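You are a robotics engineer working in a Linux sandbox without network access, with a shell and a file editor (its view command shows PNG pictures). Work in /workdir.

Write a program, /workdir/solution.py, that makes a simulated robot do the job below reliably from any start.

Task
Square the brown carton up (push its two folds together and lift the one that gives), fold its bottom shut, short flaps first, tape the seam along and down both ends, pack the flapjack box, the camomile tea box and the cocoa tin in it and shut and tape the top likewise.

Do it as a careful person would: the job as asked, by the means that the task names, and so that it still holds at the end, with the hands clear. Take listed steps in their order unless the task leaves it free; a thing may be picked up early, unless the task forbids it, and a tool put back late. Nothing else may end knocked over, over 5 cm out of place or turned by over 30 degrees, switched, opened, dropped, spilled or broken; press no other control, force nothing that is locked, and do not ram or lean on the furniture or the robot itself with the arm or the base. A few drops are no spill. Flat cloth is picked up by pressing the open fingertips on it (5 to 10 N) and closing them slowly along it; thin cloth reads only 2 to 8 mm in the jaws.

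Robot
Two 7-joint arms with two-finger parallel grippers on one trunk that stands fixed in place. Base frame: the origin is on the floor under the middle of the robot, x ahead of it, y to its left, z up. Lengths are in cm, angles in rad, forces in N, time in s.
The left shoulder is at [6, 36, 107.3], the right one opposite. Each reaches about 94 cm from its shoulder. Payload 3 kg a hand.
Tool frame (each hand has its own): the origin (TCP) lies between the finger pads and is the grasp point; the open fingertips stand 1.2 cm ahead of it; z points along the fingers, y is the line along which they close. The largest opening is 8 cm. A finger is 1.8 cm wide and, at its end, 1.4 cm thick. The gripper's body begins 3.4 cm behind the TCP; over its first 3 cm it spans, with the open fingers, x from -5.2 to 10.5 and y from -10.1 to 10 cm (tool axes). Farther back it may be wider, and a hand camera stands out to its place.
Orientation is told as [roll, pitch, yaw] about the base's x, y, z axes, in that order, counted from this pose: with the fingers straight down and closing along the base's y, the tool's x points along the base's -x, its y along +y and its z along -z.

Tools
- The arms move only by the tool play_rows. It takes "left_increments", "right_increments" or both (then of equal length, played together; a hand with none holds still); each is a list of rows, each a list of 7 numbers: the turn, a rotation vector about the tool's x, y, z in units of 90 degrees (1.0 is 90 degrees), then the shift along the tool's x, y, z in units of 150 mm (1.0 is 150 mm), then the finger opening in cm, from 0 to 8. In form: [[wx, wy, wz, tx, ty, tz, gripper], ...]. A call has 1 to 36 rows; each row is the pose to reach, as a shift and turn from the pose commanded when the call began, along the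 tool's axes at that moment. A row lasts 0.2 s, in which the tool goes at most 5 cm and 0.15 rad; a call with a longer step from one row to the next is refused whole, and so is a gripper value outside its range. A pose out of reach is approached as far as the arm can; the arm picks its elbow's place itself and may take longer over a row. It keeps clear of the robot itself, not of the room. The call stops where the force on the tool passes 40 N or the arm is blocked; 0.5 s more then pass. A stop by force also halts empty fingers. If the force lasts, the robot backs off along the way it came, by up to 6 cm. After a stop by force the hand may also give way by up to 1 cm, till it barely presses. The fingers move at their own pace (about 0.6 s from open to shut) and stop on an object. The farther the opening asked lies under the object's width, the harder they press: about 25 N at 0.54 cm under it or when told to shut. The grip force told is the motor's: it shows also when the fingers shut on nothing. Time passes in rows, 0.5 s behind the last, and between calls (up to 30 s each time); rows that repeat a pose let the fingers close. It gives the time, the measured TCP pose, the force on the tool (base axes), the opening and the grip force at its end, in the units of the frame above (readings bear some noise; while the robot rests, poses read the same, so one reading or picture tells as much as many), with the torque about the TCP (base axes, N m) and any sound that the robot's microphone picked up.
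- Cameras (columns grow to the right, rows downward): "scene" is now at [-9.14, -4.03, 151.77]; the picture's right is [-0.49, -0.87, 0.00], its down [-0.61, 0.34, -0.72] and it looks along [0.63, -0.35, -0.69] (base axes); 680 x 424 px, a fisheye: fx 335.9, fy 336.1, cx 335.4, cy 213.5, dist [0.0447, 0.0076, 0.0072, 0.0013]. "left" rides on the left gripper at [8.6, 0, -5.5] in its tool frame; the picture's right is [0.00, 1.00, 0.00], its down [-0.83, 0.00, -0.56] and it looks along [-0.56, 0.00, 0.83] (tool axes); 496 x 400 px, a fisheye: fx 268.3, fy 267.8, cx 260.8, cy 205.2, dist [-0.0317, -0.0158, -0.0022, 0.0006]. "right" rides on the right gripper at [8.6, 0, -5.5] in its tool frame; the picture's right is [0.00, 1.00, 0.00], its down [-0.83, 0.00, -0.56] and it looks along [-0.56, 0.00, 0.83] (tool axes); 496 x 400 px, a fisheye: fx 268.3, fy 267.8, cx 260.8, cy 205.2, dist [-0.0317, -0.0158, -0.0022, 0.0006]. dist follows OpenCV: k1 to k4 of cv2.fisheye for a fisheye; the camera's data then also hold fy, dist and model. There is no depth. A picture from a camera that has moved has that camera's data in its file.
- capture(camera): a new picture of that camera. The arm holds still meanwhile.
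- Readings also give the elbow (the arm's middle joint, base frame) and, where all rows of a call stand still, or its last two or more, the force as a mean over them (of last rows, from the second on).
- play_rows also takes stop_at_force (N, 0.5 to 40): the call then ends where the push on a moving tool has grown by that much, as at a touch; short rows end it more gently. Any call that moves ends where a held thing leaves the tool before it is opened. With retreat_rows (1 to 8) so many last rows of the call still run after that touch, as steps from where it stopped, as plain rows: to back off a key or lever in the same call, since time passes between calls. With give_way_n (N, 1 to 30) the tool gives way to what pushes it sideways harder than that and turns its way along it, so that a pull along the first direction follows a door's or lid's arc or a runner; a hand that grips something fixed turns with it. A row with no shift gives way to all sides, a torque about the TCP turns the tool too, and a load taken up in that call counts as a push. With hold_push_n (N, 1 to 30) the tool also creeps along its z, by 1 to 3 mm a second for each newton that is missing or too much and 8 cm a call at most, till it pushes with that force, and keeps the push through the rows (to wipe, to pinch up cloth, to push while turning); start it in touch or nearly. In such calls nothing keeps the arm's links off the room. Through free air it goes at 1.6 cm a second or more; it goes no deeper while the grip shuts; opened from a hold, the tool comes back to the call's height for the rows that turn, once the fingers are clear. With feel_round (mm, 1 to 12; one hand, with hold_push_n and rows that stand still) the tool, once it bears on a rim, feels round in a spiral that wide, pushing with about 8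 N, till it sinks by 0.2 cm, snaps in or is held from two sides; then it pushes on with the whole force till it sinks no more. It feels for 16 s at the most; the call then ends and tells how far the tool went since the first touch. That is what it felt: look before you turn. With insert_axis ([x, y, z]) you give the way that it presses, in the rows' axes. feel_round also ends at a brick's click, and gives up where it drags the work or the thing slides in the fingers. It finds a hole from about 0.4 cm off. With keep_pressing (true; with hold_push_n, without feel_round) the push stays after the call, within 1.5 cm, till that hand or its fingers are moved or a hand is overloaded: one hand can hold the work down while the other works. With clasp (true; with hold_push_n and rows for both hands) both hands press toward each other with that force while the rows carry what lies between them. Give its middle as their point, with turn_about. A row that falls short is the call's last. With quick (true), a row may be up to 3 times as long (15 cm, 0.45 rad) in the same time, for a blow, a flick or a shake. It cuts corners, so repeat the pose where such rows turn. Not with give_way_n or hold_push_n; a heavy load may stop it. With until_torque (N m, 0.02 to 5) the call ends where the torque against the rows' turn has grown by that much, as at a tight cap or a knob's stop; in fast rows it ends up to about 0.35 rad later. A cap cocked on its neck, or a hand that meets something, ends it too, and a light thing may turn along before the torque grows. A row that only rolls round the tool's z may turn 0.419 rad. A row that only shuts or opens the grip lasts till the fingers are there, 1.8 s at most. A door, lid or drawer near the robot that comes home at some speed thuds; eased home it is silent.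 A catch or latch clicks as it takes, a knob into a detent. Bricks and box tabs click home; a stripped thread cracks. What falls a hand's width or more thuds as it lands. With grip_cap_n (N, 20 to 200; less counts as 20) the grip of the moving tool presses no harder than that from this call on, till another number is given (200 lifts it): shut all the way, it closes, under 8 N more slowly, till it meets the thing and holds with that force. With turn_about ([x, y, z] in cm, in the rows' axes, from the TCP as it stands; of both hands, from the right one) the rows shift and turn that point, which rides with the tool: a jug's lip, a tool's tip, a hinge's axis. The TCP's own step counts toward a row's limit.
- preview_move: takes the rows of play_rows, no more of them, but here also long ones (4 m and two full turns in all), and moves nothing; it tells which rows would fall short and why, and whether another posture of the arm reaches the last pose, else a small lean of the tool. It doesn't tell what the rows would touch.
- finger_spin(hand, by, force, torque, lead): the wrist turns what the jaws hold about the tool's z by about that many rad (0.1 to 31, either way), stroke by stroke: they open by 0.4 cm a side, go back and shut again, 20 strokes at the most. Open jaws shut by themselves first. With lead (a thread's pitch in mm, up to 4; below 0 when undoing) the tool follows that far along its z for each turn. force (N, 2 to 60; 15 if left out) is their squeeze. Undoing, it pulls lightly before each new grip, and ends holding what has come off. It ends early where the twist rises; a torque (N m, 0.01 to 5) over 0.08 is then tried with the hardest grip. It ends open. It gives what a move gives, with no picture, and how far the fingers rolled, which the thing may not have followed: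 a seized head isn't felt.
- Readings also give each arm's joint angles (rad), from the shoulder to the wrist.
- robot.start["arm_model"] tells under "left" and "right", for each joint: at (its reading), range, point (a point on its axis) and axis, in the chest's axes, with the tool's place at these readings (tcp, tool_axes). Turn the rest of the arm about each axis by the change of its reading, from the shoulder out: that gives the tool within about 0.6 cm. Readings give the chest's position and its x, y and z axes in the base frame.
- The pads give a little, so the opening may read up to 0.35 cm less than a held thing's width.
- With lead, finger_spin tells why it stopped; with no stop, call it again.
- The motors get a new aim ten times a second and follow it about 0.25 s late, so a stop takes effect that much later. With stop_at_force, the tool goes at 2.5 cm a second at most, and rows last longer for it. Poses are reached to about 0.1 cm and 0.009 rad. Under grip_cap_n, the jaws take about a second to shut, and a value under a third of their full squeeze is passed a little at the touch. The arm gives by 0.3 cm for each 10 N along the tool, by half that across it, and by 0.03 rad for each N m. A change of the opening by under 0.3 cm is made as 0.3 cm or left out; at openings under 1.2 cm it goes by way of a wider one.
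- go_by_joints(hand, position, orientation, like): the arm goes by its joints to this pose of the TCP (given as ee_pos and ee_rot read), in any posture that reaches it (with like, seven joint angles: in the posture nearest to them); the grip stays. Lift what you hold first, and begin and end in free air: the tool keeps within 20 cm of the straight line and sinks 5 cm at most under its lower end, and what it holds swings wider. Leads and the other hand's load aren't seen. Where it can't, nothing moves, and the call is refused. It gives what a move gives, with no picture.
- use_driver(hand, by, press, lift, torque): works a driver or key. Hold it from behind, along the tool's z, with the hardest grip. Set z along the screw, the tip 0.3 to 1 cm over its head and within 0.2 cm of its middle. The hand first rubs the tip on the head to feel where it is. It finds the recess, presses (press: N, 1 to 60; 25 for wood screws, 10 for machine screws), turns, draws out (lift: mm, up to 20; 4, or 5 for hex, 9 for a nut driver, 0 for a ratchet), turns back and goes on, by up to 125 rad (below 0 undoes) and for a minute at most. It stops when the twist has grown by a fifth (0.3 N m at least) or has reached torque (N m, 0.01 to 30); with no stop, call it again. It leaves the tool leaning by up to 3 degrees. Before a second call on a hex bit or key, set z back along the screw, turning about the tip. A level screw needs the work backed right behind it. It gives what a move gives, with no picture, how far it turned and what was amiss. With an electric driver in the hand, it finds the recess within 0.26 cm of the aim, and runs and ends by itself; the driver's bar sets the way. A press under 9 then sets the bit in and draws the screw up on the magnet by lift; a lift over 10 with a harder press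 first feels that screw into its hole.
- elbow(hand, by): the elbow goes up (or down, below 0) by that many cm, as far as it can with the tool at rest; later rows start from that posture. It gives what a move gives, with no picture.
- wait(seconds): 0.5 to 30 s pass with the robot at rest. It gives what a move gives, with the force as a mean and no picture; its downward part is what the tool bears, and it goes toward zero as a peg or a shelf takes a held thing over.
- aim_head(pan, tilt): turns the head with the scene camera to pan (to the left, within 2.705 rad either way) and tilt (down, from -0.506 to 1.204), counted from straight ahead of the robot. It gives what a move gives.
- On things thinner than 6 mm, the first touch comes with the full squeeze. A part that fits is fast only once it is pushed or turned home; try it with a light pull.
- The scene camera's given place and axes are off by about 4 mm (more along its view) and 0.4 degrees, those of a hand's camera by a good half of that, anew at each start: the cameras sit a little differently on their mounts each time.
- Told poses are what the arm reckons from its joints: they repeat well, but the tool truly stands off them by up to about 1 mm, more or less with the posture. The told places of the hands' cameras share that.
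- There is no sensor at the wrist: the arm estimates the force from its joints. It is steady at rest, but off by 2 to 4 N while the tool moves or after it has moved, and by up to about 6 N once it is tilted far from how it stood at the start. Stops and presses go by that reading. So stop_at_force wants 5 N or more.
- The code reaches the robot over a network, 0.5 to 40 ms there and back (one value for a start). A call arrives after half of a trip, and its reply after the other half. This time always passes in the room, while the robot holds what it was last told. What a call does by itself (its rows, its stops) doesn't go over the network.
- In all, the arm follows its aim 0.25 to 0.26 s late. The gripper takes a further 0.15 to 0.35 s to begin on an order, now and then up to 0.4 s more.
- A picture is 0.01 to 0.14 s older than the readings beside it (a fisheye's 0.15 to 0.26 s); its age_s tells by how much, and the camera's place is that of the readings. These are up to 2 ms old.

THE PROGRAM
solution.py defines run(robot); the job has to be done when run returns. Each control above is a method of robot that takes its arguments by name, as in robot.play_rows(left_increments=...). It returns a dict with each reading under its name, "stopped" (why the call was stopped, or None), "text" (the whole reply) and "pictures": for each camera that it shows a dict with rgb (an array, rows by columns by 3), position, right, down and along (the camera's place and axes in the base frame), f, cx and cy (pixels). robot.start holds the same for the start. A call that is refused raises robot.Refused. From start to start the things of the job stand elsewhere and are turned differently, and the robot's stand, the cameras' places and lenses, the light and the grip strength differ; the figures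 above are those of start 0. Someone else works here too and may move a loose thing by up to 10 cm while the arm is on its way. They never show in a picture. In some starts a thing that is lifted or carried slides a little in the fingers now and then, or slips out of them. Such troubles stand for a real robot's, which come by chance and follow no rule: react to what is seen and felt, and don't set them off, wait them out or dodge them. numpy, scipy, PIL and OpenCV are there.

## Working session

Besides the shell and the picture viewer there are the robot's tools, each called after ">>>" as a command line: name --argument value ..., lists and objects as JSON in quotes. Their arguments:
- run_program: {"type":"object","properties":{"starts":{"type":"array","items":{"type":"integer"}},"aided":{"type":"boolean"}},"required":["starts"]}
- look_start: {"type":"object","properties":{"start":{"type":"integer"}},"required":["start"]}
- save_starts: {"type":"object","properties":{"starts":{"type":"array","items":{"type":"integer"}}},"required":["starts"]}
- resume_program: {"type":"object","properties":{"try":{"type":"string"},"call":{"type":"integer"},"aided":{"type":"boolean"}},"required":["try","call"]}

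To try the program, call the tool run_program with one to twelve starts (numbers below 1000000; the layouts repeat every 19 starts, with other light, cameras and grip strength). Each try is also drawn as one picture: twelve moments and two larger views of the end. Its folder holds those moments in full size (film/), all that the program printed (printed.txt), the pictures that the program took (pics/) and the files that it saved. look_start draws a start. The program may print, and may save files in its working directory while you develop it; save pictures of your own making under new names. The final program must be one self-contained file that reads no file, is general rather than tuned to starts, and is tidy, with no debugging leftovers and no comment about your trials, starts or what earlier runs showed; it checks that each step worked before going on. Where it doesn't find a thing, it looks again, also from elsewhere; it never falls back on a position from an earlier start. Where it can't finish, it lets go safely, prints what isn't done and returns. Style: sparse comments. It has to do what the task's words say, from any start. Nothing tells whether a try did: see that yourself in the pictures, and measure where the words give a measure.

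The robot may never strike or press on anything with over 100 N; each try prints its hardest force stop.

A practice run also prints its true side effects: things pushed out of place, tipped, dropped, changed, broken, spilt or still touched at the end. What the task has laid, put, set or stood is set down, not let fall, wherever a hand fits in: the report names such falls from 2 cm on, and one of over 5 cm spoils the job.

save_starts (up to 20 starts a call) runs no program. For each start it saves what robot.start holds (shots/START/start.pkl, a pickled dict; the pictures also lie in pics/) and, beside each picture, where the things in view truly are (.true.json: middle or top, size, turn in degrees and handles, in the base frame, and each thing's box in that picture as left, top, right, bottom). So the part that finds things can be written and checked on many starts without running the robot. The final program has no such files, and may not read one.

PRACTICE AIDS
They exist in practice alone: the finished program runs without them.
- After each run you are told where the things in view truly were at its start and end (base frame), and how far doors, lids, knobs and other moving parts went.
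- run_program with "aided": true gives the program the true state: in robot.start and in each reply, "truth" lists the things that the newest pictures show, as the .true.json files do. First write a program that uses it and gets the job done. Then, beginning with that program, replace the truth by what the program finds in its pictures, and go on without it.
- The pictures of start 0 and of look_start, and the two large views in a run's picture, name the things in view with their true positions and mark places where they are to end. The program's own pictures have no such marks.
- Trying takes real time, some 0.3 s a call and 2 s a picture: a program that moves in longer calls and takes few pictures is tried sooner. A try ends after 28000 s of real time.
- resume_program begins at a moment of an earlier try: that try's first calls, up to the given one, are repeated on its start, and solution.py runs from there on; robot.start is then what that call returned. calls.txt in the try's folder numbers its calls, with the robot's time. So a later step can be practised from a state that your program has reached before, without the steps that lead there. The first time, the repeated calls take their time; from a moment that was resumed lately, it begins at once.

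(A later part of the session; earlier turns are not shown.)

```bash
cd /workdir; cat src/c_see.py
```

```text
FINE = ((0.35, 2, 3.0), (0.17, 1.1, 1.2), (0.12, 0.9, 0.3), (0.04, 0.25, 0.3))


def grid(*axes):
    return np.stack(np.meshgrid(*axes, indexing='ij'), -1).reshape(-1, len(axes))


def around(middle, reach, step):
    return middle + np.arange(-round(reach / step), round(reach / step) + 1) * step


def within(values, low, high, soft):
    """1 well inside a range and -1 well outside it."""
    return np.clip(np.minimum(values - low, high - values) / soft, -1, 1)


class View:
    """A fisheye picture, with its colours taken relative to the table's grey, and its edges."""

    def __init__(self, picture, arms):
        self.picture, self.position = picture, V(*picture['position'])
        self.axes = np.column_stack([picture[k] for k in ('right', 'down', 'along')])
        rgb = cv2.GaussianBlur(picture['rgb'].astype(np.float32), (0, 0), 0.7)
        self.seen = self.uncovered(rgb, arms)
        logs = np.log(rgb + 8)
        table = grid(np.arange(54, 96), np.arange(-70, 31), [TABLE])
        greys = self.sample(logs, table)[0][self.sample(self.seen, table)[0] > 0.9]
        greys = greys[np.ptp(greys, axis=1) < 0.28]
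        logs -= np.median(greys if len(greys) > 30 else logs[self.seen > 0], axis=0)
        self.light = logs[..., 1]
        self.red, self.blue = logs[..., 0] - self.light, logs[..., 2] - self.light
        dx, dy = (cv2.Sobel(np.log(rgb + 25), -1, *order, scale=1 / 8) for order in ((1, 0), (0, 1)))
        tensor = np.dstack([(dx * dx - dy * dy).sum(2), 2 * (dx * dy).sum(2), (dx * dx + dy * dy).sum(2)])
        self.edges = {}
        for blur, faint in ((0.3, 0.004), (1.2, 0.0015), (3.0, 0.0008)):
            smooth = cv2.GaussianBlur(tensor, (0, 0), blur)
            self.edges[blur] = np.dstack([smooth[..., :2] / (smooth[..., 2:] + faint), self.seen]) * self.seen[..., None]
        self.colours = {name: layer * self.seen for name, layer in self.classify(tensor[..., 2]).items()}

    def classify(self, slope):
        red, blue, light = self.red, self.blue, self.light
        grey = within(np.hypot(red, blue), -1, 0.13, 0.05)
        busy = within(np.sqrt(cv2.GaussianBlur(slope, (0, 0), 1.5)), 0.05, 9, 0.02)
        bare = np.minimum.reduce([grey, -busy, within(light, -9, 0.3, 0.08)])
        board = np.minimum(within(red, 0.1, 0.65, 0.05), within(blue, -0.95, -0.16, 0.08))
        yellow = np.minimum(within(blue, -9, -0.3, 0.15), within(red / np.maximum(-blue, 0.1), 0.02, 0.36, 0.08))
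        printed = np.clip(np.minimum(-bare, np.maximum(-board, yellow)), -1, 0.3)
        return {'board': board, 'clear': -board, 'bare': bare, 'lid': np.minimum(grey, np.maximum(busy, -0.3)),
                'orange': np.minimum(within(red, 0.3, 0.6, 0.04), within(blue, -1.1, -0.42, 0.08)),
                'red': within(red, 0.58, 9, 0.1), 'steel': grey * 0.5,
                TIN: np.maximum(printed, within(np.minimum(red, blue), 0.04, 9, 0.04)),
                FLAPJACK: np.maximum(printed, within(red, -9, -0.13, 0.06)),
                TEA: np.maximum(printed, np.minimum(yellow, within(red, 0, 0.33, 0.05)))}

    def pixels(self, points):
        x, y, z = np.moveaxis((points - self.position) @ self.axes, -1, 0).astype(np.float32)
        radius, camera = np.hypot(x, y) + 1e-6, self.picture
        angle = np.minimum(np.arctan2(radius, z), 1.5)
        scale = angle * np.polyval([*camera['dist'][::-1], 1], angle * angle) / radius
        return np.stack([camera['f'] * x * scale + camera['cx'],
                         camera['fy'] * y * scale + camera['cy']], -1).astype(np.float32)

    def sample(self, layer, points):
        pixels = self.pixels(points)
        return cv2.remap(layer, pixels.reshape(-1, *pixels.shape[-2:]), None, cv2.INTER_LINEAR)

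    def uncovered(self, rgb, arms):
        """Marks the pixels that show neither the hands nor the lens's rim."""
        dark = (cv2.blur(rgb.max(2), (5, 5)) < 12).astype(np.uint8)
        _, parts = cv2.connectedComponents(dark)
        seen = (~np.isin(parts, [p for p in parts[::len(parts) - 1, ::parts.shape[1] - 1].flat if p])).astype(np.float32)
        for hand in HANDS:
            pose, half = arms.measured(hand), arms.width(hand) / 2
            boxes = [((-2, 2), (k, k + 4.1), (-9, -3.3)) for k in np.linspace(-10.2, 6.1, 5)]
            for side in (1, -1):
                boxes += [((-1, 1), (side * (half - 0.1), side * (half + 1.6)), (-0.8, 1.3)),
                          ((-1.1, 1.1), (side * (half + 0.3), side * (half + 2.7)), (-3.4, -0.8))]
            if np.linalg.norm(pose.p - self.position) > 12:
                boxes += [((-5, 5), (-5, 5), (-28, -5)), ((3, 10.5), (-1.5, 1.5), (-12, -4.5))]
            for box in boxes:
                points = pose.p + grid(*(np.linspace(*span, 3) for span in box)) @ pose.R.T
                if ((points - self.position) @ self.axes[:, 2]).min() > 0:
                    cv2.fillConvexPoly(seen, cv2.convexHull(self.pixels(points).astype(np.int32)), 0)
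        return cv2.erode(seen, np.ones((5, 5)))


class Shape:
    """Sample points on a thing's faces and edges, in its own frame."""

    def __init__(self, spacing):
        self.spacing, self.faces, self.spots, self.edges = spacing, [], {}, []

    def steps(self, side, spacing):
        count = max(1, round(np.linalg.norm(side) / spacing))
        return (np.arange(count) + 0.5) / count

    def edge(self, start, side):
        self.edges += [(start + side * k, unit(side)) for k in self.steps(side, self.spacing / 2)]

    def line(self, points):
        for p, q in zip(points, points[1:]):
            self.edge(p, q - p)

    def paint(self, colour, corner, u, v):
        shares = grid(self.steps(u, self.spacing), self.steps(v, self.spacing))
        self.spots.setdefault(colour, []).extend(corner + shares @ np.array([u, v]))

    def face(self, colour, corner, u, v, edges='bt'):
        """A parallelogram with some of its bottom, top, left and right edges."""
        self.faces.append((corner, np.linalg.inv(np.array([u, v, unit(np.cross(u, v))]))))
        if colour:
            self.paint(colour, corner, u, v)
        for name in edges:
            self.edge(*{'b': (corner, u), 't': (corner + v, u), 'l': (corner, v), 'r': (corner + u, v)}[name])

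    def walls(self, colour, outline, side, edges='btl'):
        for p, q in zip(outline, np.roll(outline, -1, 0)):
            self.face(colour, p, q - p, side, edges)

    def box(self, colour, corner, u, v, w):
        self.walls(colour, [corner, corner + u, corner + u + v, corner + v], w)
        self.face(colour, corner + w, u, v, '')

    def ring(self, middle, radius):
        return [middle + toward(a) * radius for a in range(0, 360, 20)]

    def drum(self, colour, lid, foot, radius, height):
        self.walls(colour, self.ring(foot, radius), Z * height, 'bt')
        for end in (foot, foot + Z * height):
            for angle in (0, 45, 90, 135):
                u, v = toward(angle) * radius * 0.92, toward(angle + 90) * radius * 0.38
                self.face(None, end - u - v, 2 * u, 2 * v, '')
            self.paint(lid, end - V(0.6, 0.6, 0) * radius, X * 1.2 * radius, Y * 1.2 * radius)

    def apron(self, colour, outline):
        """The table round a footprint."""
        for p, q in zip(outline, np.roll(outline, -1, 0)):
            out = np.cross(unit(q - p), Z)
            self.paint(colour, p + out * 0.5, q - p, out * self.spacing)

    def finish(self, R=np.eye(3), shift=0.0):
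        corners, inverses = map(np.array, zip(*self.faces))
        self.corners, self.inverses = corners @ R.T + shift, R @ inverses
        self.edges = np.array(self.edges) @ R.T
        self.edges[:, 0] += shift
        self.spots = {colour: np.array(points) @ R.T + shift for colour, points in self.spots.items()}
        return self

    def visible(self, points, eye):
        start = (points[None] - self.corners[:, None]) @ self.inverses
        rays = eye - points
        rays = (rays / np.linalg.norm(rays, axis=1, keepdims=True)) @ self.inverses
        travel = -start[..., 2] / np.where(np.abs(rays[..., 2]) < 1e-6, 1e-6, rays[..., 2])
        hits = start[..., :2] + rays[..., :2] * travel[..., None]
        return ~((travel > 0.05) & (np.abs(hits - 0.5) < 0.5).all(-1)).any(0)

    def evidence(self, views, places, yaw, blur, from_above=False):
        """For each place, how well each edge sample and each face sample agrees with the pictures."""
        R, middle = rot(Z, yaw), places.mean(0)
        edges, colours = [], []
        for view in views:
            eye = Z * 999 if from_above else (view.position - middle) @ R
            points, tangents = np.moveaxis(self.edges[self.visible(self.edges[:, 0], eye)] @ R.T, 1, 0)
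            run = view.pixels(middle + points + tangents * 0.3) - view.pixels(middle + points)
            double = 2 * np.arctan2(run[:, 0], -run[:, 1])
            found = view.sample(view.edges[blur], places[:, None] + points)
            edges.append(found[..., 0] * np.cos(double) + found[..., 1] * np.sin(double) - 0.2 * found[..., 2])
            for colour, spots in self.spots.items():
                spots = spots[self.visible(spots, eye)]
                if len(spots):
                    colours.append(view.sample(view.colours[colour], places[:, None] + spots @ R.T))
        return np.hstack(edges), np.hstack(colours)

    def scores(self, views, places, yaw, blur, from_above=False):
        edges, colours = self.evidence(views, places, yaw, blur, from_above)
        return edges.mean(1) + colours.mean(1)

    def polish(self, views, place, yaw, rounds, turning=True):
        """Searches ever closer round a pose; a round is (step, turn, blur)."""
        for step, turn, blur in rounds:
            places = grid(around(place[0], 5 * step, step), around(place[1], 5 * step, step), [place[2]])
            yaws = around(yaw, 5 * turn, turn) if turning else [yaw]
            scores = np.array([self.scores(views, places, y, blur) for y in yaws])
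            i, j = np.unravel_index(scores.argmax(), scores.shape)
            place, yaw = places[j], yaws[i]
        return scores.max(), place, yaw

    def locate(self, views, places, yaws, tries, rounds=FINE):
        """The best pose, as (score, place, yaw), that grows out of one of the likeliest places."""
        if not len(places):
            return -1, None, None
        scores = np.array([self.scores(views, places, y, 3.0, np.ptp(places, axis=0).max() > 25) for y in yaws])
        fits = []
        for _ in range(tries):
            i, j = np.unravel_index(scores.argmax(), scores.shape)
            fits.append(self.polish(views, places[j], yaws[i], rounds, len(yaws) > 1))
            scores[:, np.linalg.norm(places - places[j], axis=1) < 3] = -9
        return max(fits, key=lambda fit: fit[0])


def rectangle(corner, u, v):
    return [corner, corner + u, corner + u + v, corner + v]


def item_shape(name, size, ground):
    shape, (length, width, height) = Shape(1.0), size
    if size == TOPPLED_TIN:
        shape.drum(TIN, 'steel', -Z * width / 2, height / 2, width)
        return shape.finish(rot(X, 90), Z * height / 2)
    if name == TIN:
        shape.drum(TIN, 'lid', V(0, 0, 0), width / 2, height)
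        outline = shape.ring(V(0, 0, 0), width / 2 + 0.7)
    else:
        outline = rectangle(V(-length / 2, -width / 2, 0), X * length, Y * width)
        shape.box(name, outline[0], X * length, Y * width, Z * height)
    shape.apron(ground, outline)
    return shape.finish()


def gun_shape(tilt):
    shape, roll = Shape(1.0), V(7.6, 2.45, -2.4)
    shape.box('red', V(-11.1, -1.1, -1.5), X * 12.3, Y * 2.2, Z * 3.0)
    shape.drum('orange', 'red', roll, 5.3, 4.8)
    for end in (roll, roll + Z * 4.8):
        shape.spots['orange'] += shape.ring(end, 4.5)
        shape.line(shape.ring(end, 3.7))
    if tilt:
        plate = V((0.35, 3.7, -2.7), (10.9, 3.7, -2.7), (19.1, -3.5, -2.7), (11, -3, -2.7), (0.35, -1.8, -2.7))
        shape.face('steel', plate[0], plate[1] - plate[0], -Y * 6.2, '')
        shape.face('steel', plate[1], (plate[2] - plate[1]) * 0.6, -Y * 2.8, '')
        shape.line([*plate, plate[0]])
    nose_up, height = {0: (0, 2.9), 180: (0, 2.7), 90: (7, 2.5), -90: (21, 4.9)}[tilt]
    return shape.finish(rot(Y, -nose_up) @ rot(X, tilt), Z * height)


def carton_shape(carton):
    shape, (co, si) = Shape(2.0), cs(carton.skew)
    length = X * 2 * (HALF_LENGTH + BOARD)
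    if carton.stance == LYING:
        corner, depth = V(-HALF_LENGTH - BOARD, -WALL / 2 - FLAP, 0), Y * (WALL + 2 * FLAP)
        side = V(15 * co, 0, 15 * si + 2 * BOARD)
        if carton.skew < 5:
            shape.face('board', corner + V(BOARD, 0, 0.8), X * 37, depth, 'btlr')
            shape.apron('clear', rectangle(corner, X * 37.7, depth))
        else:
            shape.walls('board', rectangle(corner, length, side), depth)
            shape.apron('clear', rectangle(corner, length, depth))
        return shape.finish()
    side = V(15 * co * (1 if carton.stance == BOTTOM_UP else -1), 15 * si + 2 * BOARD, 0)
    outline, height = rectangle(-(length + side) / 2, length, side), Z * (carton.rim - TABLE)
    shape.walls('board', outline, height)
    shape.apron('clear', outline)
    for name, p, q in zip(('right', 'far', 'left', 'near'), outline, np.roll(outline, -1, 0)):
        if name in carton.flaps:
            (co, si), way = cs(carton.flaps[name]), unit(q - p)
            inward = np.cross(Z, way)
            hinge = p + height + way * BOARD + inward * BOARD * (1 - co) + Z * BOARD * (si - (name not in HANDS))
            shape.face('board', hinge, q - p - way * 2 * BOARD, (Z * co + inward * si) * FLAP, 'tlr')
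    return shape.finish()


class Eyes:
    """Finds the things in pictures by fitting their known shapes to edges and colours."""

    def view(self, picture, arms):
        return View(picture, arms)

    def likely_places(self, view, colours, height):
        places = grid(np.arange(42, 104), np.arange(-80, 56), [TABLE])
        rays = places - view.position
        places = places[np.hypot(rays[:, 0], rays[:, 1]) < -1.6 * rays[:, 2]]
        spread = cv2.dilate(np.maximum.reduce([view.colours[c] for c in colours]), np.ones((7, 7)))
        return places[view.sample(spread, places + Z * height)[0] > 0.6]

    def table_edges(self, views):
        """The x of the table's front edge and the y of its left one."""
        view = views[0]
        xs, ys = np.arange(42, 59, 0.2), np.arange(28, 60, 0.2)
        light = np.median(view.sample(view.light, grid(xs, np.arange(-10, 28), [TABLE]).reshape(len(xs), -1, 3)), 1)
        front = xs[2 + np.argmax(light[4:] - light[:-4])]
        light = np.median(view.sample(view.light, grid(np.arange(57, 85), ys, [TABLE]).reshape(-1, len(ys), 3)), 0)
        return front, ys[3 + np.argmax(light[:-4] - light[4:] > 0.15)]

    def fit_item(self, view, name, size, places, ground):
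        upright_tin = size == SIZES[TIN]
        yaws, tries = ([0], 6) if upright_tin else (range(0, 180, 12), 3)
        self.score, place, yaw = item_shape(name, size, ground).locate([view], places, yaws, tries)
        if self.score < 0.45:
            return -1, None
        lid = place + grid(around(0, size[0] / 2, 0.3), around(0, size[1] / 2, 0.3), [size[2]]) @ rot(Z, yaw).T
        coloured = upright_tin or (view.sample(view.colours[name], lid) > 0.4).mean() > 0.06
        if not coloured or view.sample(view.seen, lid).mean() < 0.6:
            return -1, None
        return self.score, Block(place, yaw, size, name)

    def best_item(self, view, name, places, ground):
        sizes = [SIZES[name]] + [TOPPLED_TIN] * (name == TIN)
        self.score, item = max((self.fit_item(view, name, size, places, ground) for size in sizes), key=lambda fit: fit[0])
        return item

    def item(self, view, name):
        colours = (TIN, 'lid') if name == TIN else (name,)
        return self.best_item(view, name, self.likely_places(view, colours, 5), 'bare')

    def packed(self, view, name, carton):
        """The item's pose if it is in the carton; one that lies askew is given the carton's middle."""
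        for floor in (4.7, 0.5) if name == TEA else (0.5,):
            places = carton.place + grid(around(0, 9, 1), around(0, 5, 1), [floor]) @ rot(Z, carton.yaw).T
            item = self.best_item(view, name, places, 'board')
            if item:
                return item
        inside = carton.place + grid(around(0, 10.5, 0.25), around(0, 7, 0.25), [7]) @ rot(Z, carton.yaw).T
        coloured = inside[view.sample(view.colours[name], inside)[0] > 0.7]
        if len(coloured) > (200 if name == TEA else 50):
            return Block(at_height(np.median(coloured, 0), TABLE + 0.5), carton.yaw + 90, SIZES[name], name)
        return None

    def gun(self, view):
        places, fits = self.likely_places(view, ['red'], 4.4), []
        for tilt in (0, 180, -90, 90):
            fits.append((*gun_shape(tilt).locate([view], places, range(-180, 180, 10), 2), tilt))
            if fits[-1][0] > 0.9:
                break
        self.score, place, yaw, tilt = max(fits, key=lambda fit: fit[0])
        return Gun(place, wrap(yaw), tilt) if self.score > 0.5 else None

    def flat_carton(self, views):
        places = grid(np.arange(50, 92, 1.5), np.arange(-45, 15, 1.5), [TABLE])
        self.score, place, yaw = carton_shape(Carton(LYING, None, 0, 2)).locate(views, places, range(-160, -19, 6), 2)
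        return Carton(LYING, place, yaw, 2) if self.score > 1.1 else None

    def carton(self, views, guess, stances):
        places = grid(around(guess.place[0], 12, 1.5), around(guess.place[1], 12, 1.5), [TABLE])
        fits = []
        for stance in stances:
            starts = []
            for skew in (2, 25, 45, 65, 87) if stance == LYING else (87,):
                shape = carton_shape(Carton(stance, None, 0, skew))
                score, place, yaw = shape.locate(views, places, around(guess.yaw, 42, 7), 1, FINE[:1])
                starts.append((score, Carton(stance, place, yaw, skew)))
            fits.append(self.refine(views, max(starts, key=lambda fit: fit[0])[1]))
        self.score, box = max(fits, key=lambda fit: fit[0])
        return box if self.score > 0.85 else None

    def refine(self, views, box):
        """Fits the flaps, the skew and the pose in turn."""
        for step, rounds in ((3, FINE[:2]), (1.5, FINE[1:])):
            for side in ('right', 'left', 'far', 'near') if box.stance != LYING else ():
                angles = np.arange(-72, 94, step)
                box = self.likeliest(views, [replace(box, flaps={**box.flaps, side: a}) for a in angles])
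            box = self.likeliest(views, [replace(box, skew=a) for a in around(box.skew, 4 * step, step / 2) if a > 0])
            score, box.place, box.yaw = carton_shape(box).polish(views, box.place, box.yaw, rounds)
        return score, box

    def untaped(self, views, carton):
        """How many cm of the seam and of its two ends show no tape."""
        s, t, top = carton.along, carton.across, at_height(carton.place, carton.rim + BOARD)
        spots = [(top + s * k, Z) for k in range(-10, 11)]
        spots += [(top + s * end * 11.35 - Z * k, s * end) for end in (1, -1) for k in (1.5, 2.5, 3.5)]
        bare = 0
        for spot, normal in spots:
            view = max(views, key=lambda v: unit(v.position - spot) @ normal)
            tint = view.sample(view.red - view.blue, spot + V(-5, -1, 1, 5)[:, None] * t)[0]
            bare += tint[1:3].min() - tint[::3].mean() < 0.08
        return bare

    def likeliest(self, views, boxes):
        def support(box):
            edges, colours = carton_shape(box).evidence(views, box.place[None], box.yaw, 1.2)
            return edges.sum() + np.minimum(colours, 0).sum()

        return max(boxes, key=support)
```

```bash
cd /workdir; sed -n 1,430p src/d_job.py
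```

```text
LOOK_SIDE = {'left': 110, 'right': -70}
LOOK_JOINTS = {'left': (0.2, -0.2, 0.1, 2.3, 0.5, 0.8, -1.2), 'right': (-0.1, 0.35, 0.25, 1.6, 0.35, 1.3, -1.9)}
GUN_JOINTS = (-0.25, 0.7, 0, 1.6, 0, 0.9, 0)
REST_JOINTS = (0, 0, 0, 2, 0, 1.1, 0)
FLIP_JOINTS = (-0.45, 0.7, 0.55, 2.35, 2.1, 1.2, -3.1)
SURVEY = {'left': Pose(V(58, 12, 113), down(0), 8.0), 'right': Pose(V(58, -42, 113), down(0), 8.0)}
LOOKOUTS = [('left', SURVEY['left']), ('right', SURVEY['right']),
            ('left', Pose(V(72, 22, 110), down(-80), 8.0)), ('right', Pose(V(72, -24, 110), down(80), 8.0)),
            ('left', Pose(V(56, 36, 110), down(0), 8.0))]
ASIDE = {'left': Pose(V(56, 26, 106), down(-30), 8.0), 'right': Pose(V(56, -42, 108), down(0), 8.0)}
SEAM_YAW = -28
GUN_READY = Gun(V(66, -44, TABLE), -100)
GUN_HEIGHT, GUN_PITCH, ROLLER = 2.9, 14, V(-18.2, -3.6, 0)
FAR_END = {BOTTOM_UP: ((-5, -70), (-3.5, -74), (-2, -78), (-0.1, -82)),
           UPRIGHT: ((-4.5, -65), (-3.6, -68), (-2.4, -72), (-1, -77), (-0.1, -80))}
# The short wall's angle; the push; the left tool's tilt, height and shift; the right tool's tilt, radius and shift.
SQUARING = V((6, 1.1, 9, 0.38, 0, 15, 15, 0), (13, 1.0, 9, 0.38, 0, 15, 15, 0), (20, 0.9, 9, 0.38, 0, 15, 15, 0),
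             (30, 0.7, 15, 0.55, 0, 15, 15, 0), (45, 0.5, 28, 0.95, 0.2, 15, 14.8, 0.2),
             (60, 0.3, 40, 1.3, 0.3, 15, 14.6, 0.3), (75, 0.2, 47, 1.5, 0, 20, 14.4, 0.35),
             (85, 0.1, 56, 2.4, 0, 20, 14.2, 0.35), (92, 0.1, 61, 2.9, -0.3, 20, 14.1, 0.35))
PACKING = {TIN: (22, 0.0, 1.3), FLAPJACK: (22, 1.3, 1.3), TEA: (10, 0.0, 0.0)}


def hand_points(pose):
    half = pose.gap / 2
    points = [(0.9, half, 1.2), (-0.9, half, 1.2), (0.9, half + 1.4, 1.2), (-0.9, half + 1.4, 1.2),
              (0, half + 2.6, -2.4), (1.8, 10.1, -3.4), (-1.8, 10.1, -3.4), (1.8, 5, -3.4), (-1.8, 5, -3.4),
              (-5.2, 1.7, -4.2), (10.3, 1.3, -5), (7.7, 1.3, -4.5), (4, 4, -12), (-4, 4, -12)]
    points = np.array(points)
    return pose.p + np.vstack([points, points * V(1, -1, 1)]) @ pose.R.T


def clearance(pose, blocks):
    points = hand_points(pose)
    return min([b.distance(points).min() for b in blocks] + [points[:, 2].min() - TABLE + 0.5])


def can_take(hand, pose):
    middle = MIDDLE_YAW[hand]
    return spare_reach(hand, pose) > 0.5 and abs(wrap(yaw_of(pose.R), middle) - middle) < 140


def edge_press(angle):
    """How far to press on a flap's edge so that it follows the fingertip."""
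    return np.interp(angle, (0, 8, 20, 40, 55, 82), (0.4, 0.5, 0.5, 0.35, 0.25, 0.1))


def gun_pose(roller, across, lean):
    """The hand's pose for a place of the gun's roller; at lean 0 the gun hangs straight down."""
    R = rot(across, -lean) @ frame(across, Z)
    return Pose(roller - R @ ROLLER, R @ rot(Y, GUN_PITCH))


def gun_raised(gun, angle):
    """The hand's pose with the gun's tail raised and its nose still on the table."""
    co, si = cs(angle)
    return Pose(gun.point(0, 0, 19.4 * si + GUN_HEIGHT * co + (0.3 if angle else 0)),
                down(gun.yaw, angle + GUN_PITCH))


class Job:
    def __init__(self, robot):
        self.robot, self.arms, self.eyes = robot, Arms(robot), Eyes()
        self.items, self.inside, self.lookouts, self.unload = {}, {}, list(LOOKOUTS), None
        self.front = self.left_edge = self.carton = self.gun = self.gun_home = self.work = None

    # Looking

    def go(self, high=104, **poses):
        """Rises, goes across and comes down."""
        ways = {}
        for hand, pose in poses.items():
            now = self.arms.aim[hand]
            ways[hand] = [now.at(max(now.p[2], high)), pose.at(max(pose.p[2], high)), pose]
        self.arms.travel(**ways)

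    def look_pose(self, hand, around):
        side = toward(LOOK_SIDE[hand])
        return Pose(at_height(around + side * 20, 108.6), leaning(side, 25), 8.0)

    def stand_back(self, hands=HANDS):
        poses = {h: self.look_pose(h, self.work) for h in hands}
        self.go(**poses)
        for h in hands:
            if self.arms.off_posture(h, LOOK_JOINTS[h]) > 0.6:
                self.arms.repose(h, poses[h], LOOK_JOINTS[h])

    def view(self, camera):
        return self.eyes.view(self.arms.picture(camera), self.arms)

    def search(self, what, recognise, hands=HANDS):
        for hand, pose in self.lookouts:
            if hand in hands:
                self.go(**{hand: pose})
                found = recognise(self.view(hand))
                if found:
                    return found
        raise Trouble(f'the {what} is not to be seen')

    def see_carton(self, *stances, hands=HANDS):
        self.stand_back(hands)
        self.views = [self.view(h) for h in hands]
        carton = self.eyes.carton(self.views, self.carton, stances)
        require(carton, 'the carton is not to be made out')
        self.carton = carton
        return carton

    def survey(self):
        self.robot.aim_head(pan=-0.15, tilt=0.72)
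        self.go(**SURVEY)
        views = [self.view(h) for h in HANDS]
        self.front, self.left_edge = self.eyes.table_edges(views)
        self.work = V(max(self.front + 9.5, 62), -3, TABLE)
        self.carton = self.eyes.flat_carton(views) or self.search('carton', lambda v: self.eyes.flat_carton([v]))
        self.gun = self.eyes.gun(views[1]) or self.search('tape gun', self.eyes.gun)
        for name in SIZES:
            self.items[name] = self.eyes.item(views[0], name) or self.find_item(name)

    # The things to pack

    def find_item(self, name):
        self.items[name] = self.search(name, lambda view: self.eyes.item(view, name))
        return self.items[name]

    def see_item(self, name):
        self.items[name] = self.eyes.item(self.view('left'), name) or self.find_item(name)
        return self.items[name]

    def obstacles(self, name):
        others = [item for other, item in self.items.items() if other != name]
        return others + (self.carton.blocks() if self.carton.stance != LYING else [])

    def plan_hold(self, item, grips, depth):
        """The best hold on an item among (pitch, offset toward the camera), with its cost."""
        gap = min(8.0, item.size[1] + 2.6)
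        best = None
        for yaw in range(-180, 180, 30) if item.round else (item.yaw, item.yaw + 180):
            for pitch, offset in grips:
                if abs(offset) > item.size[0] / 2 - 2:
                    continue
                spot = item.place - toward(yaw) * offset + Z * (item.size[2] - depth)
                pose = Pose(spot, down(yaw, pitch), gap)
                room = clearance(pose, self.obstacles(item.name))
                cost = abs(pitch) / 15 + abs(offset) / 2 + abs(wrap(yaw + 70)) / 150 - min(room, 2)
                if room > 0.4 and can_take('left', pose) and (not best or cost < best[0]):
                    best = cost, pose
        return best

    def take(self, name, grips, depth, high):
        """Grips an item after a last look from just above it; gives None if no hold suits."""
        for _ in range(5):
            plan = self.plan_hold(self.items[name], grips, depth)
            if not plan:
                return None
            hover = plan[1] + Z * 9
            self.go(high, left=hover)
            item = self.see_item(name)
            plan = self.plan_hold(item, grips, depth)
            now = self.arms.aim['left']
            if plan and apart(plan[1].p, now.p) < 2.5 and np.linalg.norm(turn_between(plan[1].R, now.R)) < 0.6:
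                self.arms.travel(left=[plan[1] + Z * 5])
                self.arms.approach('left', plan[1])
                self.arms.grip('left', item.size[1], 0.9, force=20)
                return plan[1]
            self.lookouts.append(self.lookouts.pop(0))
        raise Trouble(f'the {name} does not stay put')

    def rake(self, name, high):
        """Draws an item that no hold reaches toward the arm, with the fingertips on its top."""
        for again in (True, False):
            item = self.items[name]
            way = unit(at_height(SHOULDER['left'] - item.place, 0))
            if self.carton.stance != LYING and apart(item.place, self.carton.place) < 25:
                way = unit(item.place - self.carton.place)
            ends = [item.place + toward(item.yaw) * k * (item.size[0] / 2 - 2.5) for k in (0, 0.5, -0.5, 1, -1)]
            poses = [tip_at(p + Z * item.size[2], leaning(way, 38), 0.9, 1.0) for p in ends]
            pose = next((p for p in poses if spare_reach('left', p) > 0), None)
            pose = pose or max(poses, key=lambda p: spare_reach('left', p))
            if again:
                self.go(high, left=pose + Z * 8 + way * 3)
                self.see_item(name)
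        self.go(pose.p[2] + 6, left=pose + Z * 1.2)
        self.arms.move('left', pose - Z * 0.25, step=0.3)
        self.arms.move('left', pose - Z * 0.25 + way * 9, step=1.2)
        self.items[name] = replace(self.items[name], place=self.items[name].place + way * 8)
        self.arms.travel(left=[pose + way * 9 + Z * 10])
        self.see_item(name)

    def slots(self):
        return [V(max(self.front + 7, 56) + 9.5 * k, min(self.left_edge - 8.5, 33), TABLE) for k in range(3)]

    def park(self, name, high):
        grips = [(pitch, offset) for pitch in (0, -12, -25, 20) for offset in (0, 3, -3)]
        for _ in range(3):
            hold = self.take(name, grips, 1.5, high)
            if hold:
                break
            self.rake(name, high)
        require(hold, f'the {name} is out of reach')
        self.set_aside(name, hold)

    def set_down(self, goal, gap):
        """Lowers what the left hand holds till it rests, and lets go."""
        require(self.arms.touch('left', goal - Z * 1.2, 6), 'nothing bears the load')
        self.arms.release('left', gap)

    def set_aside(self, name, hold):
        item, others = self.items[name], self.obstacles(name)
        spread = np.linspace(-7, 7, 8)[:, None] * Y
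        slot = min(self.slots(), key=lambda s: apart(s, item.place) + 100 * sum(
            b.distance(s + spread).min() < 5 for b in others))
        turn = rot(Z, -90 - yaw_of(hold.R))
        goal = Pose(slot + turn @ (hold.p - item.place) + Z * 0.1, turn @ hold.R)
        route = np.linspace(item.place, slot, 12)
        lift = Z * max([2] + [b.size[2] + 1.5 for b in others if b.distance(route).min() < 8])
        shut = hold.opened(0.0)
        self.arms.play({'left': self.arms.unwound('left', [shut + lift, goal + lift, goal + Z])}, step=3)
        self.set_down(goal, hold.gap)
        self.items[name] = replace(item, place=slot, yaw=90)
        self.arms.travel(left=[goal + Z * 9])

    def clear_table(self):
        """Sets the three things down in a row at the left, out of the carton's way."""
        self.go(right=ASIDE['right'])
        for _ in range(9):
            waiting = [item for item in self.items.values() if min(apart(item.place, s) for s in self.slots()) > 2]
            if not waiting:
                return
            item = min(waiting, key=lambda i: -i.place[1] + 50 * (not self.plan_hold(i, [(0, 0), (-25, 0)], 1.5)))
            try:
                self.park(item.name, 88)
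            except Trouble as trouble:
                self.recover(trouble)
                self.find_item(item.name)
        raise Trouble('the table is not clear')

    # Squaring the carton up

    def see_flat(self):
        middle = self.carton.place + self.carton.along * 7.5
        self.go(90, left=ASIDE['left'], right=Pose(at_height(middle - X * 6, 106), down(0), 8.0))
        self.carton = (self.eyes.flat_carton([self.view('right')]) or
                       self.search('carton', lambda view: self.eyes.flat_carton([view])))
        return self.carton

    def slide_flat(self):
        """Slides the flat carton to where both hands reach its folds."""
        gun_side = max(self.gun.point(7.6, 2.5)[1] + 5.4, self.gun.point(-11)[1], self.gun.point(19)[1])
        goal = Carton(LYING, V(66, np.clip(gun_side + 33, -10, -5), TABLE), -94)

        def pressing(flat, along, height, pitch=0):
            return tip_at(flat.place + flat.along * along + Z * height, down(flat.yaw + 90, pitch),
                          0.9 if pitch else 0, 3.0)

        for _ in range(6):
            flat = self.see_flat()
            if apart(flat.place, goal.place) < 2.5 and abs(flat.yaw - goal.yaw) < 3.5:
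                return flat
            spots, end = {'left': (-6, 0.55, -18), 'right': (21, 0.9)}, goal
            if spare_reach('left', pressing(flat, *spots['left'])) < 2:
                middle = flat.place + flat.along * 7.5
                shift = V(min(0, 65 - middle[0]), goal.place[1] - 7.5 - middle[1], 0)
                spots, end = {'right': (7.5, 0.9)}, replace(flat, place=flat.place + shift)
            stages = [replace(flat, place=flat.place + (end.place - flat.place) * k,
                              yaw=flat.yaw + (end.yaw - flat.yaw) * k) for k in np.linspace(0, 1, 9)]
            ways = {h: [pressing(stage, *spot) for stage in stages] for h, spot in spots.items()}
            self.go(90, **{h: w[0] + Z * 1.5 for h, w in ways.items()})
            self.arms.play({h: w[:1] for h, w in ways.items()}, step=0.4)
            self.arms.play(ways, step=1.5, turn=0.06)
            self.arms.play({h: [w[-1] + Z * 3] for h, w in ways.items()})
            self.carton = end
        raise Trouble('the flat carton does not slide into place')

    def push_folds(self, tube):
        """Pushes the two folds together and follows the one that rises."""
        A, c, a = self.arms, tube.place, tube.along
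        left_fold, hinge = c - a * HALF_LENGTH, c + a * HALF_LENGTH + Z * BOARD

        def squeezing(angle, slack=0.0):
            push, tilt, height, shift, right_tilt, radius, right_shift = (
                np.interp(angle, SQUARING[:, 0], column) for column in SQUARING.T[1:])
            co, si = cs(angle)
            return (tip_at(left_fold + a * (push + shift - slack) + Z * height, leaning(-a, tilt, False), 0.9, 4.0),
                    tip_at(hinge + a * (radius * co + right_shift - push + slack) + Z * radius * si,
                           leaning(a, right_tilt, False), 0.9, 4.0))

        first = tube.skew if tube.skew > 8 else 2
        left, right = squeezing(first, 2.2)
        self.go(94, left=left + Z * 2, right=right + Z * 2)
        A.both([left], [right], step=0.5)
        self.carton = replace(tube, skew=30)
        A.both(*zip(squeezing(first)), step=0.3)
        require(A.force('left') @ a - A.force('right') @ a < -8 or first > 8, 'the fingers missed the folds')
        for angle in SQUARING[SQUARING[:, 0] > first, 0]:
            A.both(*zip(squeezing(angle)), step=1.0, turn=0.06)
        A.move('left', A.aim['left'] - a * 3 + Z * 5)

    def fold_first_flap(self, tube):
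        """Holds the open tube down and folds a short bottom flap in, which keeps it square."""
        A, c, a, b = self.arms, tube.place, tube.along, tube.across
        press = tip_at(c - a * 7 + Z * 15.35, down(heading(b)), gap=6.0)
        A.travel(left=[A.aim['left'].at(96) - a * 5, press + Z * 4 - a * 5, press + Z * 1.2])
        A.move('left', press - Z * 0.6, step=0.4)
        require(A.force('left')[2] > 7, 'the carton did not open')
        A.move('right', A.aim['right'] + Z * 3 + a * 3, step=1)

        def pushing(angle, radius, swing):
            co, si = cs(angle)
            fingers = b * cs(swing)[1] - a * cs(swing)[0]
            stand_off = BOARD + 1.4 * abs(cs(angle - swing)[1])
            point = c + a * 10.65 - b * 5.2 + Z * 10 - (b * co + a * si) * radius + (a * co - b * si) * stand_off
            return tip_at(point, frame(fingers, Z))

        start = pushing(-15, 5.5, 0)
        A.travel(right=[A.aim['right'].at(96) + a * 10, start + Z * 10 + a * 4, start])
        stroke = [pushing(*w) for w in ((10, 5.5, 0), (30, 5.5, 5), (50, 5.5, 10), (70, 5, 18), (90, 4.5, 25))]
        A.move('right', *stroke, pushing(96, 4.2, 30), step=1.0)
        A.move('left', press + Z * 3, step=0.6)
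        A.move('right', *stroke[::-1], start + a * 6, step=1.5)
        self.carton = replace(tube, skew=87)

    def stand_up(self, tube):
        """Pinches a corner of the upper bottom flap and tips the tube onto its top flaps."""
        A = self.arms
        lying = np.column_stack([tube.along, tube.across, Z])
        standing = np.column_stack([-Y, -Z, X])
        co, si = cs(tube.skew)
        middle = tube.place + tube.along * 7.5 * co + Z * (7.5 * si + 0.2)
        corner, fingers = V(8.5 + 7.5 * co, -11.5, 7.5 * si + BOARD), frame(V(-1, 1, 0), V(-1, -1, 0))
        pinch = Pose(middle + lying @ corner, lying @ fingers, 4.0)
        self.go(left=ASIDE['left'].at(110))
        self.go(right=Pose(pinch.p + tube.along * 12 + Z * 8, down(-90, 45), 4.0))
        A.travel(right=[Pose(pinch.p + tube.along * 10 - tube.across * 3, frame(-tube.along, Z)),
                        pinch - pinch.R[:, 2] * 6])
        A.move('right', pinch, step=1)
        A.grip('right', BOARD, 0.2)
        goal, ways = V(66, -10, TABLE), []
        for share in np.linspace(0, 1, 10):
            R = blend(np.eye(3), standing @ lying.T, share) @ lying
            height = 13.05 * abs(R[2, 1]) + 7.7 * abs(R[2, 2]) + 1.0
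            ways.append(Pose(at_height(middle + (goal - middle) * share, TABLE + height) + R @ corner, R @ fingers))
        self.carton = Carton(BOTTOM_UP, goal, -90)
        A.move('right', *ways, step=2, turn=0.09)
        A.move('right', ways[-1] - Z * 1.0, step=0.4)
        A.release('right', 4.0)
        A.travel(right=[A.aim['right'] - ways[-1].R[:, 2] * 7])

    def square_up(self):
        for _ in range(6):
            tube = self.slide_flat() if self.carton.skew < 8 else self.see_carton(LYING, BOTTOM_UP)
            if tube.stance == BOTTOM_UP:
                return
            if tube.skew > 72:
                self.stand_up(tube)
            else:
                self.push_folds(tube)
                self.fold_first_flap(tube)
        raise Trouble('the carton does not stand')

    def bring_to_place(self, stance):
        """Turns and slides the open carton by a long flap to where both arms can work on it."""
        A = self.arms
        for _ in range(4):
            box = self.see_carton(stance)
            turn = wrap(SEAM_YAW - box.yaw)
            if apart(box.place, self.work) < 1.8 and abs(turn) < 3.5:
                return box
            pinch = Pose(box.flap_point('right', box.flaps['right'], FLAP - 1.2, BOARD / 2), down(box.yaw), 4.0)
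            self.go(left=ASIDE['left'].at(110))
            self.go(106, right=pinch + Z * 4)
            A.move('right', pinch, step=1.5)
            A.grip('right', BOARD, 0.2)
            ways = [Pose(box.place + (self.work - box.place) * k + rot(Z, turn * k) @ (pinch.p - box.place),
                         down(box.yaw + turn * k)) for k in np.linspace(0, 1, 7)]
            self.carton = replace(box, place=self.work, yaw=SEAM_YAW)
            A.move('right', *[w + Z * 0.3 for w in ways], ways[-1], step=2, turn=0.1)
            A.release('right', 4.0)
            A.travel(right=[ways[-1] + Z * 6])
        raise Trouble('the carton does not stay in its place')

    # Folding

    def fold_short_flap(self, box, side):
        """Starts the flap by its edge, then bends it well in, since it springs back."""
        hand = 'right' if side == 'far' else 'left'
        out, beside = box.outward(side), box.outward(hand)
        R = leaning(beside, -8)

        def by_edge(angle, press):
            return tip_at(box.flap_point(side, angle, FLAP, 0.25) + beside * 3.3 - Z * press, R, -0.9)

        def by_face(angle, press):
            corner = 1.4 * np.clip((90 - angle) / 5, -1, 1)
            spot = box.flap_point(side, angle, 4.5 + corner) + out * corner
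            return tip_at(spot + beside * 3.3 - Z * press, R, -0.9)

        rest, high = box.flaps[side], box.rim + 13
        other = 'left' if hand == 'right' else 'right'
        self.go(**{other: ASIDE[other].at(110)})
        if rest < 25:
            self.go(high, **{hand: by_edge(rest, -1.2)})
            self.arms.move(hand, *[by_edge(a, edge_press(a)) for a in np.linspace(rest, 92, 12)], step=0.6)
            back = ((75, 0), (55, 0), (40, -0.3), (30, -1))
            self.arms.move(hand, *[by_edge(*w) for w in back], by_face(30, -0.5), step=1.5)
        else:
            self.go(high, **{hand: by_face(min(rest, 50) - 8, -1)})
        self.arms.move(hand, *[by_face(a, 0.15) for a in (45, 55, 70, 85, 95, 108, 122)], step=0.7)
        self.arms.move(hand, *[by_face(a, 0) for a in (105, 95, 85, 70, 55)], by_face(55, -9), step=1.5)

    def fold_short_flaps(self, box):
        waiting = ['far', 'near'] if max(box.flaps[h] for h in HANDS) < 25 else []
        for _ in range(5):
            if not waiting:
                return box
            self.fold_short_flap(box, waiting.pop(0))
            box = self.see_carton(box.stance)
            waiting = waiting or [side for side in ('far', 'near') if box.flaps[side] < 47]
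        raise Trouble('a short flap does not stay folded')

    def seam_hold(self, box, press, gap=2.5):
        spot = at_height(box.place - box.along * 7.5, box.rim + BOARD - press)
        return tip_at(spot, down(box.yaw, -40), 0.9, gap)

    def fold_long_flaps(self, box):
        """Folds both long flaps over the short ones by their edges; the left hand then holds the seam shut."""
        A, s, t = self.arms, box.along, box.across

        def right_at(angle, press, radius=FLAP):
            spot = box.flap_point('right', angle, radius) + s * 7 - Z * press
            return tip_at(spot, leaning(-t, 30), 0.9 * np.clip((angle - 65) / 10, 0, 1))
```

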